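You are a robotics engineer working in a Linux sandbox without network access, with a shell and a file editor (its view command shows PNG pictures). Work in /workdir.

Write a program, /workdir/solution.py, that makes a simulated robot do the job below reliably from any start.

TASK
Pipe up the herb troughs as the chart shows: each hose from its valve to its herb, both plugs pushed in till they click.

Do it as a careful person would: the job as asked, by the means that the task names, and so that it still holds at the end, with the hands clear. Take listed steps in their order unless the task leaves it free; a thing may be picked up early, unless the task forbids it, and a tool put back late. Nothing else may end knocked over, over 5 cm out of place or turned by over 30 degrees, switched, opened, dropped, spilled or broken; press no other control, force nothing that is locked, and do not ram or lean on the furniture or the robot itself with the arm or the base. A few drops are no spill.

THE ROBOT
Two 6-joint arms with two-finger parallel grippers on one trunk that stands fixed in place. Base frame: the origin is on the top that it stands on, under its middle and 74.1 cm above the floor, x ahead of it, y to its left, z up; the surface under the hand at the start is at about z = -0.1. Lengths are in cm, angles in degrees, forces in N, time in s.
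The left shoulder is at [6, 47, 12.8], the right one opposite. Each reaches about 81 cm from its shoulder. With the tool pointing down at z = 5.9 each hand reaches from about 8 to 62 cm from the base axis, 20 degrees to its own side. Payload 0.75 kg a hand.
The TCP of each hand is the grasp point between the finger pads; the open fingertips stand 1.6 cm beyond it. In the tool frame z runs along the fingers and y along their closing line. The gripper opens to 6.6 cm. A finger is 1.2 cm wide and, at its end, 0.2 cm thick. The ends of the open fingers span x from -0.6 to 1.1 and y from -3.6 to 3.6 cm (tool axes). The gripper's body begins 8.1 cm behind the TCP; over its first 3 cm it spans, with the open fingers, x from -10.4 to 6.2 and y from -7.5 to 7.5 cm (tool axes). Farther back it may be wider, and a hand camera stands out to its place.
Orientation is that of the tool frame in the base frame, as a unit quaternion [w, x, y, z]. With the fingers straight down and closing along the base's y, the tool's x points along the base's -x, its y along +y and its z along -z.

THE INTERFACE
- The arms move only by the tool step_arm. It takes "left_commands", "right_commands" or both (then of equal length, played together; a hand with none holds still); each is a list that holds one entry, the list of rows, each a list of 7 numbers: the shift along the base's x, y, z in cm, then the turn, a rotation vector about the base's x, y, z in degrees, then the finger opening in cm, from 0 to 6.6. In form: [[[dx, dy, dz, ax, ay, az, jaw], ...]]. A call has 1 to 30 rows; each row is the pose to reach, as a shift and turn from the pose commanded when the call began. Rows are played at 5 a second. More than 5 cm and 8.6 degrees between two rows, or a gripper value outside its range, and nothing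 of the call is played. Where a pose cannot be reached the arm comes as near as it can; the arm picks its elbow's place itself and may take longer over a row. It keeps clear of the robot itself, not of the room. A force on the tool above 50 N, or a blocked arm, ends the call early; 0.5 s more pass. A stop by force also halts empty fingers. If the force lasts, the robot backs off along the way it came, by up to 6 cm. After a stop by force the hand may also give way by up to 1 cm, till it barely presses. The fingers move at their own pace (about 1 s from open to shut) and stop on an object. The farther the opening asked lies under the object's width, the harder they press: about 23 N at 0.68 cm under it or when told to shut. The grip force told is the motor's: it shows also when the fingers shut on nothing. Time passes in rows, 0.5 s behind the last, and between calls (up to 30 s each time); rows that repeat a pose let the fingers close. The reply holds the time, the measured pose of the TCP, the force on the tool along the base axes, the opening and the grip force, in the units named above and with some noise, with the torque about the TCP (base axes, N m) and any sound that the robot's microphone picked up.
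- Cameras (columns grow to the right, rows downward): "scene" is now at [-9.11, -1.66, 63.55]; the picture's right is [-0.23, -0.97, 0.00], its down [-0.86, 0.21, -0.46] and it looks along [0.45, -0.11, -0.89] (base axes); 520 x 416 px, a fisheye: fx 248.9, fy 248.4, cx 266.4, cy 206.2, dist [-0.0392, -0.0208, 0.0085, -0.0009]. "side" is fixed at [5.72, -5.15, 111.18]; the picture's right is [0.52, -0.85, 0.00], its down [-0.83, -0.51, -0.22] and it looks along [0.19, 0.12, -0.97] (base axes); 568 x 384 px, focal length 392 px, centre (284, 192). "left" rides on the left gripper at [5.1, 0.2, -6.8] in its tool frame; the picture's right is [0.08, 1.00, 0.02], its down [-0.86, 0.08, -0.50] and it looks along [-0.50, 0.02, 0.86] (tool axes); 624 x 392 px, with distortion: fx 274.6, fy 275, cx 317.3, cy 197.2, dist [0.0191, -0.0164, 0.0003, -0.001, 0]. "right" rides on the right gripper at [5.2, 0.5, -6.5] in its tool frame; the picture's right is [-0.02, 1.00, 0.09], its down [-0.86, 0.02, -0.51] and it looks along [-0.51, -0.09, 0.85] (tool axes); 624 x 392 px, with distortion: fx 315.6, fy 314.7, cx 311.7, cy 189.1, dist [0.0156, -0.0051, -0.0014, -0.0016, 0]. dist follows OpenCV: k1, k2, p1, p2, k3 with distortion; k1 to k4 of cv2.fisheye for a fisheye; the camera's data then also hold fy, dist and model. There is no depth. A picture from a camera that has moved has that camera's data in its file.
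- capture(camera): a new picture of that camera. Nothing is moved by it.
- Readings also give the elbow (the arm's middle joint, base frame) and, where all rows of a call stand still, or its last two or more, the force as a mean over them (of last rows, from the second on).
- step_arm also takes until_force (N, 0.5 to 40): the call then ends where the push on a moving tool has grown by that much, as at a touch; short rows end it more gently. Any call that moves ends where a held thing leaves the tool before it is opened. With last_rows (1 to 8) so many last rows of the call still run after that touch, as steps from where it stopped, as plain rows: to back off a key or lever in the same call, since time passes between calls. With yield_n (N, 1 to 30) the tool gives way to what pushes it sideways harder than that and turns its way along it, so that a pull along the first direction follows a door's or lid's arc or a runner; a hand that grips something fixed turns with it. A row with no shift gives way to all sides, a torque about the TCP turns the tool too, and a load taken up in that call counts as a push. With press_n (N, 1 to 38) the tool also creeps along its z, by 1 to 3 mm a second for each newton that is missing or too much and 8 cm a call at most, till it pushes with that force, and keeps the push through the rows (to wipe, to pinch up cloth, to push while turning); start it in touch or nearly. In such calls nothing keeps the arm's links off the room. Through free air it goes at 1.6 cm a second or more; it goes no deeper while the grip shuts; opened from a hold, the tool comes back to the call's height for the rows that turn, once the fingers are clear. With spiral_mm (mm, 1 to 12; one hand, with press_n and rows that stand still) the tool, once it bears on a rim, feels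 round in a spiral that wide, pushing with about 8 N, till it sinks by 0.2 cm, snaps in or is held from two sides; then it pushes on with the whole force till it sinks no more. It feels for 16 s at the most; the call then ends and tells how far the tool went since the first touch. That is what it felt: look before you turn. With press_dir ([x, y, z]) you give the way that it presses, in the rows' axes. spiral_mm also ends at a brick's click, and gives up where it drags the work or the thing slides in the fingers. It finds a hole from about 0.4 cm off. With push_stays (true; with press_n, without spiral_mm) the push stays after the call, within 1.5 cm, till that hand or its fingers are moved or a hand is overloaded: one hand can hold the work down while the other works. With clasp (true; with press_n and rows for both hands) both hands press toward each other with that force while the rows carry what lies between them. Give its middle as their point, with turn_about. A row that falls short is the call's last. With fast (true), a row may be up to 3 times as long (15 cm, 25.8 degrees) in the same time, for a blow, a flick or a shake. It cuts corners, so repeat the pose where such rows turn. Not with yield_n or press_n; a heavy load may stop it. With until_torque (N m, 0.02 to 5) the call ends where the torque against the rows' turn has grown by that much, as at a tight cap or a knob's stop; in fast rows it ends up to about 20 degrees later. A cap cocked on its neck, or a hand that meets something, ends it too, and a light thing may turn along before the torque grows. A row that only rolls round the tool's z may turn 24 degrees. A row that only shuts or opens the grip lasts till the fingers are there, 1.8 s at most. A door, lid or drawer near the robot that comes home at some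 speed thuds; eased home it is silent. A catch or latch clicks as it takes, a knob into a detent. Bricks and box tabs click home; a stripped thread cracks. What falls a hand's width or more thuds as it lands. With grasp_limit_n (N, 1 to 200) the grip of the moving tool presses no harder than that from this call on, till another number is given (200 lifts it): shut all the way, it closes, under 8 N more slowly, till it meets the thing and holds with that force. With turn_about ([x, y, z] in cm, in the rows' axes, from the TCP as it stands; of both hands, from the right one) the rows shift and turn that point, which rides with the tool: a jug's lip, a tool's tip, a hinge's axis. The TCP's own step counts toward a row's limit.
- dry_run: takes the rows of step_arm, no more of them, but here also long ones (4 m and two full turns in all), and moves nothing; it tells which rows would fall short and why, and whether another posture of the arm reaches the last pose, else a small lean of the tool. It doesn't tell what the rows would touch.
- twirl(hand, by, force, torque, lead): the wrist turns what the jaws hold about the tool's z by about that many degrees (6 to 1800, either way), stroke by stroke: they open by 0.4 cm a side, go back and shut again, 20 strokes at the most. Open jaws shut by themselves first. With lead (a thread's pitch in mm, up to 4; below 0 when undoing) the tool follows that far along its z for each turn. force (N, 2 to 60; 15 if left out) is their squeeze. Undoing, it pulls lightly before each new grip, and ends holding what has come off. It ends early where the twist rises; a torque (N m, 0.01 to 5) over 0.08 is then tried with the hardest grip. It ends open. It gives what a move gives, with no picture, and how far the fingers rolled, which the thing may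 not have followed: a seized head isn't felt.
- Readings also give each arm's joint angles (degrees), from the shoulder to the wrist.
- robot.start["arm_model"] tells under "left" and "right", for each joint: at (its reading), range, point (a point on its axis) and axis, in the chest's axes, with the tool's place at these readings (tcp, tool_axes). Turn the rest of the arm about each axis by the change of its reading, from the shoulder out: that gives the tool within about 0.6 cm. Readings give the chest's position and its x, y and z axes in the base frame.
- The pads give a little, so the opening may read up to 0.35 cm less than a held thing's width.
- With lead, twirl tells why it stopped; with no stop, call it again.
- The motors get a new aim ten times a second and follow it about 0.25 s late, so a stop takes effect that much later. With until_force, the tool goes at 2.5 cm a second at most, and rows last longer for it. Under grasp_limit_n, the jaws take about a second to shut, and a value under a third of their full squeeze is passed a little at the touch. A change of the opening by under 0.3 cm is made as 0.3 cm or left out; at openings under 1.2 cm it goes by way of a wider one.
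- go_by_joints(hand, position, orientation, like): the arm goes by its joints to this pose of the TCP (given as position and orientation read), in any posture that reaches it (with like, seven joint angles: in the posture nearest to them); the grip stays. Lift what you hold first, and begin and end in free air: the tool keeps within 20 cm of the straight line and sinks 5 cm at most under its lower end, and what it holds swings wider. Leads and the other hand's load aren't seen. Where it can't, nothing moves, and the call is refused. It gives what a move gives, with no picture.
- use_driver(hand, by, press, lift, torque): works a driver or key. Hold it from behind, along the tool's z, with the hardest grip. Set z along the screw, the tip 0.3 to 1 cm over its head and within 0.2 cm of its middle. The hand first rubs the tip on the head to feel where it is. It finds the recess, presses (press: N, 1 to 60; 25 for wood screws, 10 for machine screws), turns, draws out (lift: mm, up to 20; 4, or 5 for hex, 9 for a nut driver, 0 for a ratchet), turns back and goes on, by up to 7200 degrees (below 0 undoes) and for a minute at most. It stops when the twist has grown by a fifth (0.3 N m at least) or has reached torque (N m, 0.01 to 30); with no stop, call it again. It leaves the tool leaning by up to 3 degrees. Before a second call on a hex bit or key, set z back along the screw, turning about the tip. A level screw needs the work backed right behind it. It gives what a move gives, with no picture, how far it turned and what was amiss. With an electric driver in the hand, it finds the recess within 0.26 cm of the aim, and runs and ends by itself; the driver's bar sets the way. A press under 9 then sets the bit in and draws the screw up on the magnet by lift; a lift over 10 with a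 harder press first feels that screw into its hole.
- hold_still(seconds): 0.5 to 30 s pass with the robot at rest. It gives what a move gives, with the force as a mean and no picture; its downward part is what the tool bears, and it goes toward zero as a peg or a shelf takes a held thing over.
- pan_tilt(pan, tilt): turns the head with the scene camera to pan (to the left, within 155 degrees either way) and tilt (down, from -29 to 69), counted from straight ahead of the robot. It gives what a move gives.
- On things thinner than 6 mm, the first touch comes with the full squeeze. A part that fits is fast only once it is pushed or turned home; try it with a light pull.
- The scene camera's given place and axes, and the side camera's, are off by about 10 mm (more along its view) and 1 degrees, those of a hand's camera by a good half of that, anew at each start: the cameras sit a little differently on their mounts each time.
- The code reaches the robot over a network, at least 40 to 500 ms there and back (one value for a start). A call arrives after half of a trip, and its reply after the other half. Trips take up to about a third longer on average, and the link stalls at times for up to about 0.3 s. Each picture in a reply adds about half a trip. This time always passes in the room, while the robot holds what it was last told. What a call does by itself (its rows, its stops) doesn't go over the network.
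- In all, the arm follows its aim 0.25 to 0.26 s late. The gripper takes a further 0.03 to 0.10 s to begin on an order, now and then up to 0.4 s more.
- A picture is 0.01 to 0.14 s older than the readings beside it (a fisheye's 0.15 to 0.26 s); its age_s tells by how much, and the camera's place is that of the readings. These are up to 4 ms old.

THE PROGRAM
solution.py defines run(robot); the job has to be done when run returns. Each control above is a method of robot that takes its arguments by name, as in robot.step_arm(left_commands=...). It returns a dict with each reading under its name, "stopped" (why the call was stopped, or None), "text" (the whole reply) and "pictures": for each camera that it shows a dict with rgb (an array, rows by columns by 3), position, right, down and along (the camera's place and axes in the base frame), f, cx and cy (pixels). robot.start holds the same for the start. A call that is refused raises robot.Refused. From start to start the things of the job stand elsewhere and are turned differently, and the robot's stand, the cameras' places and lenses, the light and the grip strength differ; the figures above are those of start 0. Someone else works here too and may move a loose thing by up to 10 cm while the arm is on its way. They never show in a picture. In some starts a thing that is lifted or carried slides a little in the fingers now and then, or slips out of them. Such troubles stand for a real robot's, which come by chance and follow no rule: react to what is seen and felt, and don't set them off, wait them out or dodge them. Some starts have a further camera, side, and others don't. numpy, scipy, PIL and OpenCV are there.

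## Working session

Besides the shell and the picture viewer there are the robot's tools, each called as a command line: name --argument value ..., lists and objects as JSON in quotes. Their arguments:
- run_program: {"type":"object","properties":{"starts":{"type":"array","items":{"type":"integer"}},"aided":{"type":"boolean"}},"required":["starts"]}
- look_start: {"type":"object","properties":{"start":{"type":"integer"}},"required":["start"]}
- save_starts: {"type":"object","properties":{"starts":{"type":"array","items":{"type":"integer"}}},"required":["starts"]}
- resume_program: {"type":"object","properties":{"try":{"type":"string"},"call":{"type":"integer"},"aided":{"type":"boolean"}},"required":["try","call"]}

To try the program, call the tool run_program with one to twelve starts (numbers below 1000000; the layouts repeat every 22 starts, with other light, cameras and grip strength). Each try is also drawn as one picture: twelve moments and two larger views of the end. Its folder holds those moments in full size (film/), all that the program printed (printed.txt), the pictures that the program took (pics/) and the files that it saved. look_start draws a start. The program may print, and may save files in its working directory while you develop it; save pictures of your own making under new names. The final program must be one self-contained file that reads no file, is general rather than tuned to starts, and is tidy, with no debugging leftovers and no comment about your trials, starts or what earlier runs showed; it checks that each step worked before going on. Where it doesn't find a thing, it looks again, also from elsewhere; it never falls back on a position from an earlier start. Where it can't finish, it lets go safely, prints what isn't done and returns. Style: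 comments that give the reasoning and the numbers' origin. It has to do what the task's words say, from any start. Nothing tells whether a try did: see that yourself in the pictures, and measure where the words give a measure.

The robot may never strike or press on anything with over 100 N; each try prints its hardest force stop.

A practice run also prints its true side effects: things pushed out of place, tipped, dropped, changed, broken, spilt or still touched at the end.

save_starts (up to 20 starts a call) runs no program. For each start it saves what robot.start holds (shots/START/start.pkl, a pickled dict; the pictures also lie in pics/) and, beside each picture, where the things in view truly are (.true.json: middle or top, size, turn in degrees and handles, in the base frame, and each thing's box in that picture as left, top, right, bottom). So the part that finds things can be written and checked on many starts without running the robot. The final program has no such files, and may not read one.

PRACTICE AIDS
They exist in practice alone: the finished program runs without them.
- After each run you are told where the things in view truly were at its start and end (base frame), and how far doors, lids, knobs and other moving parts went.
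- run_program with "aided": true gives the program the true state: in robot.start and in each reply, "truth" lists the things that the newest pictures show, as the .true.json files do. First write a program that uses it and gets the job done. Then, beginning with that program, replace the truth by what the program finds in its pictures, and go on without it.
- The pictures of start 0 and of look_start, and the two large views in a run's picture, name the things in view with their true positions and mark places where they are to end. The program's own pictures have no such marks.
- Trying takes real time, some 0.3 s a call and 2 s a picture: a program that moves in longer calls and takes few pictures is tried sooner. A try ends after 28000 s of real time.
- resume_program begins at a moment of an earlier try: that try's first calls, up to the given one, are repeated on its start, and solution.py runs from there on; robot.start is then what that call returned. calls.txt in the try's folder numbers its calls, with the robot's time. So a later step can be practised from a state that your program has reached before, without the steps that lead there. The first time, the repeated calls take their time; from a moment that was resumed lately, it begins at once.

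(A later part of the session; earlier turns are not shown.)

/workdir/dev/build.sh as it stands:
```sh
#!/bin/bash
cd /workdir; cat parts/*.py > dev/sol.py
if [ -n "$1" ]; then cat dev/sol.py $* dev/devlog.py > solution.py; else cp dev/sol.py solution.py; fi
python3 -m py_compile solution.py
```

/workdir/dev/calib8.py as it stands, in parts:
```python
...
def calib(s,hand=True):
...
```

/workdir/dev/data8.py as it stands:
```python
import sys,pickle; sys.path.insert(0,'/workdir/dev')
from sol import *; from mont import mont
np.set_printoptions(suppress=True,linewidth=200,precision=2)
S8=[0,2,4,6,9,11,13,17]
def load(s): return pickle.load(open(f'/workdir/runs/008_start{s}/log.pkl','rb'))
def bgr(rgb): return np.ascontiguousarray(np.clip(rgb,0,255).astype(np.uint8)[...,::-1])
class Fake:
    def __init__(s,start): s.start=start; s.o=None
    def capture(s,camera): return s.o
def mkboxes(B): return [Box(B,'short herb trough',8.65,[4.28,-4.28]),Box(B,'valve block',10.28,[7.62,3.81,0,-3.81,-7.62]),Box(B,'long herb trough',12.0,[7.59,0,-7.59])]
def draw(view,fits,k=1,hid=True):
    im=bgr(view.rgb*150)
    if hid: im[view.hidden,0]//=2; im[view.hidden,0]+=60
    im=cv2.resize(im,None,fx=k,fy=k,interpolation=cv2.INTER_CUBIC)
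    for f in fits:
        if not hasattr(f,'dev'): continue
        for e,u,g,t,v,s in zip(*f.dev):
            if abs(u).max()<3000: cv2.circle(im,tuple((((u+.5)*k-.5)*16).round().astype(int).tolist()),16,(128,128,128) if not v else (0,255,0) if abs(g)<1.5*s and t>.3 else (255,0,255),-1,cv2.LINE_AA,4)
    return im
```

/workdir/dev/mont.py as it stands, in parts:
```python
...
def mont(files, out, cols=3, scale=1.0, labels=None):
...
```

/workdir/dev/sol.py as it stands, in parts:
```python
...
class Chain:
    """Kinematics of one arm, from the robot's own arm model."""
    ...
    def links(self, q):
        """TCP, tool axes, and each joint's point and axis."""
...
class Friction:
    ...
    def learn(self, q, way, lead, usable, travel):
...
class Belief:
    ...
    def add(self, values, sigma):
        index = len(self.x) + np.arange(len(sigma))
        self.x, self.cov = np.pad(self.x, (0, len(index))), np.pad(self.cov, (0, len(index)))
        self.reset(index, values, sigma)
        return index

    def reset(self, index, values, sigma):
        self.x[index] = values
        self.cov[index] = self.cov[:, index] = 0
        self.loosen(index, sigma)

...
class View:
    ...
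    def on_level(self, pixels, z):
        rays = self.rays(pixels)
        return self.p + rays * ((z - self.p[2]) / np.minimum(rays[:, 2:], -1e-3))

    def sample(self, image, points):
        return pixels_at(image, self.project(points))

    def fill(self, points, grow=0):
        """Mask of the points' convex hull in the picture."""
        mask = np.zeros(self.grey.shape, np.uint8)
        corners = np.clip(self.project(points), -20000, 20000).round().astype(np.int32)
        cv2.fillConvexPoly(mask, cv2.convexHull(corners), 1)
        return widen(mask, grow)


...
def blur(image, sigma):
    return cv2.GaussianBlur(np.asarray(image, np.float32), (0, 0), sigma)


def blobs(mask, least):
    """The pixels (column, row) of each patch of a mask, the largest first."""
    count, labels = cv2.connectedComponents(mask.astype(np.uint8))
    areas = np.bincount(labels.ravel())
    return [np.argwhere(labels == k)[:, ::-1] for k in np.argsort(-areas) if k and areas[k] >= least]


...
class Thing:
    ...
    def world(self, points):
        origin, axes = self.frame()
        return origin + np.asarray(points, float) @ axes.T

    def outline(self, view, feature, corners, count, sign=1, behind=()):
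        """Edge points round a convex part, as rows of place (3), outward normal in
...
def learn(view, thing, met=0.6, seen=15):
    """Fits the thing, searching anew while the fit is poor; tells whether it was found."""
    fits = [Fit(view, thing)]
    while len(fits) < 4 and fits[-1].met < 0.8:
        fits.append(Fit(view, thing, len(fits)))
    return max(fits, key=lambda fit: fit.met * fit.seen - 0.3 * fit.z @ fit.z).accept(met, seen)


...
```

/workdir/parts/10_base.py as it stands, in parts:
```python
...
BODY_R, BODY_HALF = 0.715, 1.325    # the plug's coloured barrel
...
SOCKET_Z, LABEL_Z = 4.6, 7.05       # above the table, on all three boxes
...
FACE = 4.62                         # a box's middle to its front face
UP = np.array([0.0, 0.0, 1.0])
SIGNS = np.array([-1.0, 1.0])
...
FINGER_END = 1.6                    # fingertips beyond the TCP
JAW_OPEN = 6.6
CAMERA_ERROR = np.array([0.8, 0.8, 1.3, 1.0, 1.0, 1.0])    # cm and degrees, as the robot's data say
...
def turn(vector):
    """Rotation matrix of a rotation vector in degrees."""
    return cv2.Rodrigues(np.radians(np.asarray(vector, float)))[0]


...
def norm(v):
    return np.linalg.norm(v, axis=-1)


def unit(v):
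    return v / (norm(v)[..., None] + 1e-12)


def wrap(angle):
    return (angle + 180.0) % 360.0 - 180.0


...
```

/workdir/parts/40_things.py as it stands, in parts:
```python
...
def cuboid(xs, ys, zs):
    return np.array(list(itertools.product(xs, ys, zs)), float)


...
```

View /workdir/view/a.png

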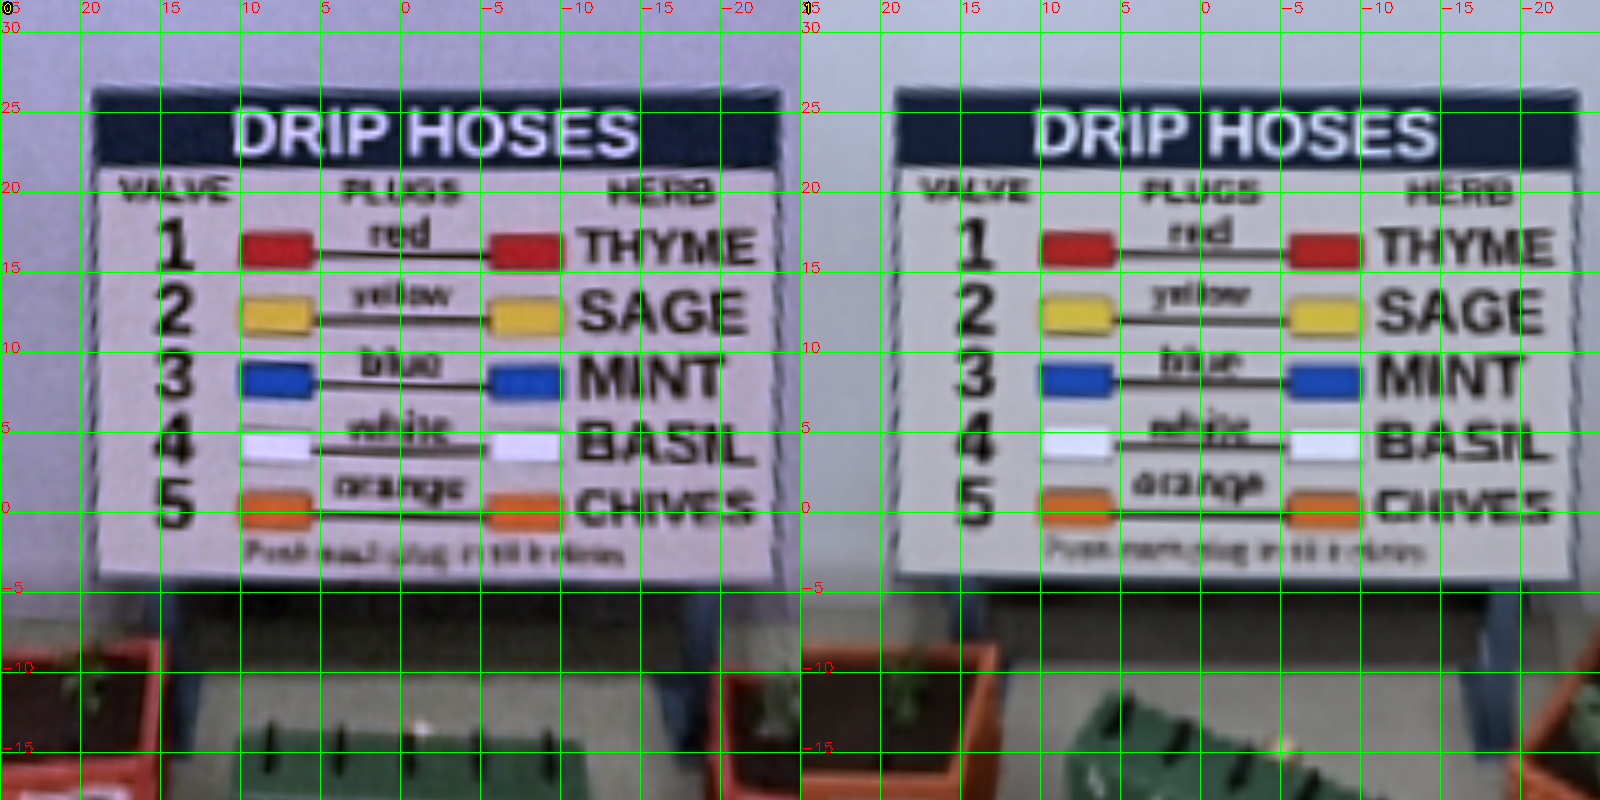

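```bash
cd /workdir && cat >> parts/40_things.py <<'E'
class Chart(Thing):
    """The chart. Its frame is at the middle of its lower edge, with x into the board."""

    colour, in_front = "blue", False
    HALF, HEIGHT, RAISED, LEAN = 21.45, 30.5, 12.6, 12.0
    HEADER = cuboid([0], HALF * SIGNS, [25.7, HEIGHT])
    ROWS = 4.2 + 4.07 * np.arange(4, -1, -1)
    SWATCHES, DIGITS, WORDS = (9.9, -5.6), (18.3, 14.2), (-8.45, -20.6)     # places along y

    def __init__(self, belief):
        self.belief = belief
        self.pose = belief.add(0, np.ones(4))
        self.index = np.r_[self.pose, belief.room]

    def frame(self):
        x, y, z, yaw = self.belief.x[self.pose]
        return np.array([x, y, self.belief.table + z]), turn([0, 0, yaw]) @ turn([0, self.LEAN, 0])

    def edges(self, view):
        swatches = [cuboid([0], y + 2.3 * SIGNS, z + 1.1 * SIGNS) for y in self.SWATCHES for z in self.ROWS]
        return np.vstack([self.outline(view, 0, self.HEADER, 80), *(self.outline(view, 1, s, 8) for s in swatches)])

    def features(self, view):
        return np.array([-view.grey, np.ptp(view.rgb, axis=2)])     # the header is dark, the swatches coloured

    def locate(self, view):
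        """The header is the largest dark patch in front of the back wall."""
        height = self.belief.table + self.RAISED + 27.5
        for pixels in blobs((view.grey < 0.5) & view.fill(cuboid([45, 90], [-35, 35], [height])), 80)[:3]:
            x, y, _ = view.on_level([pixels.mean(axis=0)], height)[0]
            self.belief.reset(self.pose, [x - 5.8, y, self.RAISED, 0], [3, 3, 0.3, 5])
            if learn(view, self):
                return True
        return False

    def read(self, view):
        """Each row's colour, and the pictures of its valve number and its herb."""
        shares = [[view.sample(view.masks[colour], self.world(cuboid([0], self.SWATCHES, z + 0.4 * SIGNS))).mean()
                   for colour in COLOURS] for z in self.ROWS]
        colours = [COLOURS[k] for k in linear_sum_assignment(shares, maximize=True)[1]]
        digits = [lettering(view, self, 0, self.DIGITS, z + 0.35, 2.0) for z in self.ROWS]
        words = [lettering(view, self, 0, self.WORDS, z + 0.3, 2.0) for z in self.ROWS]
        return colours, digits, words


def lettering(view, thing, x, ys, z, half_height, ink=-1):
    """The print in a field of a thing's face, cut to its own extent and brought to
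    a common size; None if any of the field is hidden. ink is 1 for light print."""
    down, across = np.linspace(z + half_height, z - half_height, 40), np.linspace(*ys, 120)
    field = thing.world(cuboid([x], across, down).reshape(120, 40, 3).swapaxes(0, 1))
    if view.sample(~view.hidden, field).min() < 0.99:
        return None
    patch = ink * view.sample(view.grey, field)
    patch -= np.percentile(patch, 20)
    inked = patch > 0.5 * np.percentile(patch, 97)
    rows, columns = np.flatnonzero(inked.mean(axis=1) > 0.08), np.flatnonzero(inked.mean(axis=0) > 0.06)
    if len(rows) < 5 or len(columns) < 5:
        return None
    patch = patch[rows[0]:rows[-1] + 1, columns[0]:columns[-1] + 1]
    patch = blur(cv2.resize(patch, (48, 16), interpolation=cv2.INTER_AREA), 1.0).ravel()
    return unit(patch - patch.mean())


def find_plugs(view, colour, allowed, most=2):
    """Loose plugs of a colour among the allowed pixels, the clearest first, as
    (place, yaw). A plug is a barrel of colour with a black hose behind it."""
    paint = (view.masks[colour] & allowed).astype(np.float32)
    if colour == "white":   # it differs from the table by its brightness alone, most of all in blue
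        blue = np.clip(100 * view.rgb[..., 2], 1, 255).astype(np.uint8)
        paint *= np.clip((blue / cv2.medianBlur(blue, 25 if view.fisheye else 101) - 1.08) / 0.17, 0, 1)
    pixels = np.argwhere(cv2.blur(paint, (3, 3)) > 0.6)[:, ::-1]
    if len(pixels) == 0:
        return []
    places = view.on_level(pixels[::1 + len(pixels) // 800], view.belief.table + BODY_R + 0.1)
    yaws = np.arange(-180, 180, 10)
    turns = np.array([turn([0, 0, yaw]).T for yaw in yaws])

    def mean(image, points):
        return view.sample(image, places[:, None, None] + points @ turns).mean(axis=-1)

    rim = np.vstack([cuboid([-0.8, 0, 0.8], 1.25 * SIGNS, [0]), cuboid(2.1 * SIGNS, 0.5 * SIGNS, [0])])
    dark = np.clip((0.85 - view.rgb.max(axis=2)) / 0.4, 0, 1)
    score = (mean(paint, cuboid([-1, -0.5, 0, 0.5, 1], [-0.35, 0, 0.35], [0])) - 0.7 * mean(paint, rim)
             + 0.6 * mean(dark, cuboid(np.linspace(-3.8, -1.9, 5), [0], [-0.15]))
             - 0.25 * mean(dark, cuboid([3.0, 3.5, 4.0], [0], [-0.3])))
    found = []
    while len(found) < most and score.max() > 0.7:      # a clear plug scores about 1.4
        k, way = np.unravel_index(score.argmax(), score.shape)
        found.append((places[k], yaws[way], score.max()))
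        offsets = (places - places[k]) @ turns[way].T
        score[(abs(offsets[:, 0]) < 2.2) & (abs(offsets[:, 1]) < 1.1)] = 0
    return found


E
sed -i 's/^JAW_OPEN = 6.6/JAW_OPEN = 6.6\nCOLOURS = ("red", "yellow", "blue", "white", "orange")/' parts/10_base.py; dev/build.sh
python3 - <<'E'
import sys; sys.path.insert(0,'dev')
from calib8 import *
ims=[]
for s in S8:
    B,sv,V,boxes,tr=calib(s); C=Chart(B); ok=C.locate(sv); col,dg,wd=C.read(sv)
    L={}
    for v in V:
        for b in boxes:
            for u in b.sockets:
                l=lettering(v,b,-FACE,u-2.65*SIGNS,LABEL_Z,.65) if b.is_trough else lettering(v,b,-FACE,u-.8*SIGNS,LABEL_Z,.75,1)
                if l is not None and norm(v.p-b.world([-FACE,u,7]))<30 and (v.rot[:,2]@b.frame()[1][:,0])>.7 and abs((v.p-b.frame()[0])@b.frame()[1][:,1])<5: L.setdefault((b.name[0],u),l)
    def marg(A,keys):
        o=[]
        for i,k in enumerate(keys):
            if k in L: m=np.array(A)@L[k]; o.append('%.2f/%.2f'%(m[i],np.delete(m,i).max()))
        return ' '.join(o)
    print(s,ok,B.x[C.pose],tuple(col)==COLOURS,marg(wd,[('s',-4.28),('l',7.59),('s',4.28),('l',0),('l',-7.59)]),'|',marg(dg,[('v',u) for u in boxes[1].sockets]))
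    al=sv.fill(cuboid([8,30,60],[-55,0,55],[0]))&~sv.fill(C.world(cuboid([-5,0],22*SIGNS,[-13,31])),2)
    for b in boxes: al&=~sv.fill(b.world(b.body),2)
    o='   '
    for c in COLOURS:
        for p,y,sc in find_plugs(sv,c,al,3):
            t=min([t for t in tr['P'] if t['name'].startswith(c)],key=lambda t:norm(t['centre']-p),default=None); o+=f" {c[0]}{sc:.1f}"+(f"/{norm(t['centre']-p):.1f}/{wrap(y-t['yaw']-90):.0f}" if t else '')
    print(o)
    x,y=np.mgrid[20:-65:-.3,70:-70:-.3]; o=C.frame()[0]*[1,1,0]+B.table*UP; im=bgr(sv.sample(sv.rgb,o+np.dstack([x,y,0*x])@turn([0,0,B.x[C.pose][3]]).T)*150)
    for k in(-60,-20,20,60): cv2.line(im,(int((70-k)/.3),0),(int((70-k)/.3),400),(0,255,0))
    for k in(0,10): cv2.line(im,(0,int((20-k)/.3)),(500,int((20-k)/.3)),(0,255,0))
    ims.append(im)
mont(ims,'view/a.png',4,1)
ch=Chain(load(0)['start']['arm_model']['left'] if 'start' in load(0) else pickle.load(open('shots/0/start.pkl','rb'))['arm_model']['left'],np.array([0,0,12.81])); print(ch.at,ch.points.tolist(),ch.tcp)
for j3 in (120,140,150,160,170,178): P=ch.links([0,0,j3,0,0,0])[2]; print(j3,norm(P[4]-P[1]).round(1),end='; ')
E
```

```text
0 True [55.23  2.54 12.5   2.52] True 0.89/0.14 0.85/0.10 0.82/0.56 | 0.96/0.45 0.94/0.58 0.95/0.55 0.94/0.34 0.90/0.35
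    r1.3/0.4/0 r1.2/0.2/5 y1.5/0.3/-3 y1.5/0.2/-2 b1.5/0.2/-6 b1.5/0.2/2 w1.5/0.2/4 w1.5/1.3/2 w1.3/34.7/-6 o1.5/0.4/3 o1.5/0.4/-1 o0.8/72.5/43
2 True [61.38 -1.07 12.65  1.61] True 0.88/0.19 0.90/0.16 0.86/0.52 | 0.95/0.45 0.98/0.64 0.92/0.60 0.98/0.23 0.86/0.27
    r1.6/0.1/-1 r1.5/0.4/4 y1.6/0.2/-3 y1.5/0.3/5 b1.6/0.5/-1 b1.6/0.2/1 w1.6/0.3/-1 w1.5/0.3/1 w1.2/29.2/-79 o1.6/0.2/4 o1.5/0.6/1
4 True [58.57  2.69 12.64  1.52] True 0.86/0.28 0.94/0.22 0.80/0.59 0.79/0.10 | 0.94/0.63 0.92/0.53 0.98/0.28 0.90/0.39
    r1.5/0.1/2 r1.5/0.2/0 y1.6/0.2/-2 y1.6/0.2/-2 y0.8/6.3/178 b1.6/0.2/-3 b1.6/0.3/5 w1.5/0.2/-6 w1.5/0.2/-1 w1.2/47.1/154 o1.5/0.3/-3 o1.4/0.2/4
6 True [61.71 -0.66 12.65 -4.37] True 0.92/0.10 | 0.95/0.50 0.93/0.67 0.89/0.58
    r1.4/0.2/-2 r1.2/0.3/1 y1.4/1.2/-165 y1.4/0.7/5 y1.1/1.5/-5 b1.6/0.2/-7 b1.6/0.1/4 w1.6/0.4/-5 w1.5/0.2/-5 w1.5/19.2/55 o1.6/0.4/3 o1.5/0.3/3 o1.0/55.4/-67
9 True [62.99 -2.38 12.59 -3.57] True 0.89/0.44 0.76/0.10 0.84/0.51 | 0.94/0.44 0.94/0.58 0.93/0.56 0.92/0.24
    r1.5/0.2/-5 r1.3/0.3/1 y1.4/0.6/-5 y1.4/0.1/6 b1.5/0.2/1 b1.4/0.3/3 w1.5/0.2/-3 w1.5/0.3/0 w1.2/24.2/-160 o1.5/0.3/2 o1.4/0.3/-4
11 True [57.99  3.88 12.53  0.8 ] True 0.91/0.15 0.92/0.12 0.93/0.58 0.80/0.12 | 0.98/0.57 0.95/0.55 0.96/0.26 0.93/0.44
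    r1.6/0.4/-4 r1.5/0.5/1 y1.6/0.2/1 y1.5/0.1/1 b1.6/0.2/6 b1.6/0.2/-3 w1.6/0.5/-1 w1.5/0.4/-3 w1.2/43.3/-81 o1.5/0.2/-3 o1.5/0.2/-3
13 True [50.56  5.56 12.59  2.99] True 0.85/0.16 0.85/0.15 | 0.98/0.46 0.97/0.53 0.93/0.57 0.97/0.35
    r1.5/0.3/-4 r1.3/0.2/-3 y1.5/0.5/3 y1.4/0.3/-6 b1.5/0.2/-5 b1.5/0.2/1 w1.6/0.2/-3 w1.5/0.4/-3 w1.2/9.1/-113 o1.5/0.2/-1 o1.4/0.3/-5 o0.8/58.8/45
17 True [60.93  0.91 12.58 -2.7 ] True 0.90/0.19 0.89/0.11 | 0.96/0.45 0.97/0.55 0.98/0.60 0.95/0.25 0.91/0.45
    r1.6/0.3/2 r1.5/0.3/1 y1.5/0.2/4 y1.5/0.1/4 b1.5/0.2/-1 b1.4/0.3/2 w1.6/0.4/-2 w1.6/0.2/-1 w1.2/42.7/-51 o1.6/0.3/-1 o1.4/0.4/4
[51.99 18.22 63.52 -0.03 99.03 51.89] [[6.0, 47.0, 8.010000000000002], [6.0, 47.0, 12.81], [15.26, 35.15, 39.45], [27.45, 19.56, 42.32], [33.54, 11.76, 43.76], [33.46, 11.87, 33.29]] [33.39 11.98 23.79]
120 35.3; 140 26.2; 150 21.3; 160 16.3; 170 11.2; 178 7.0; 
```

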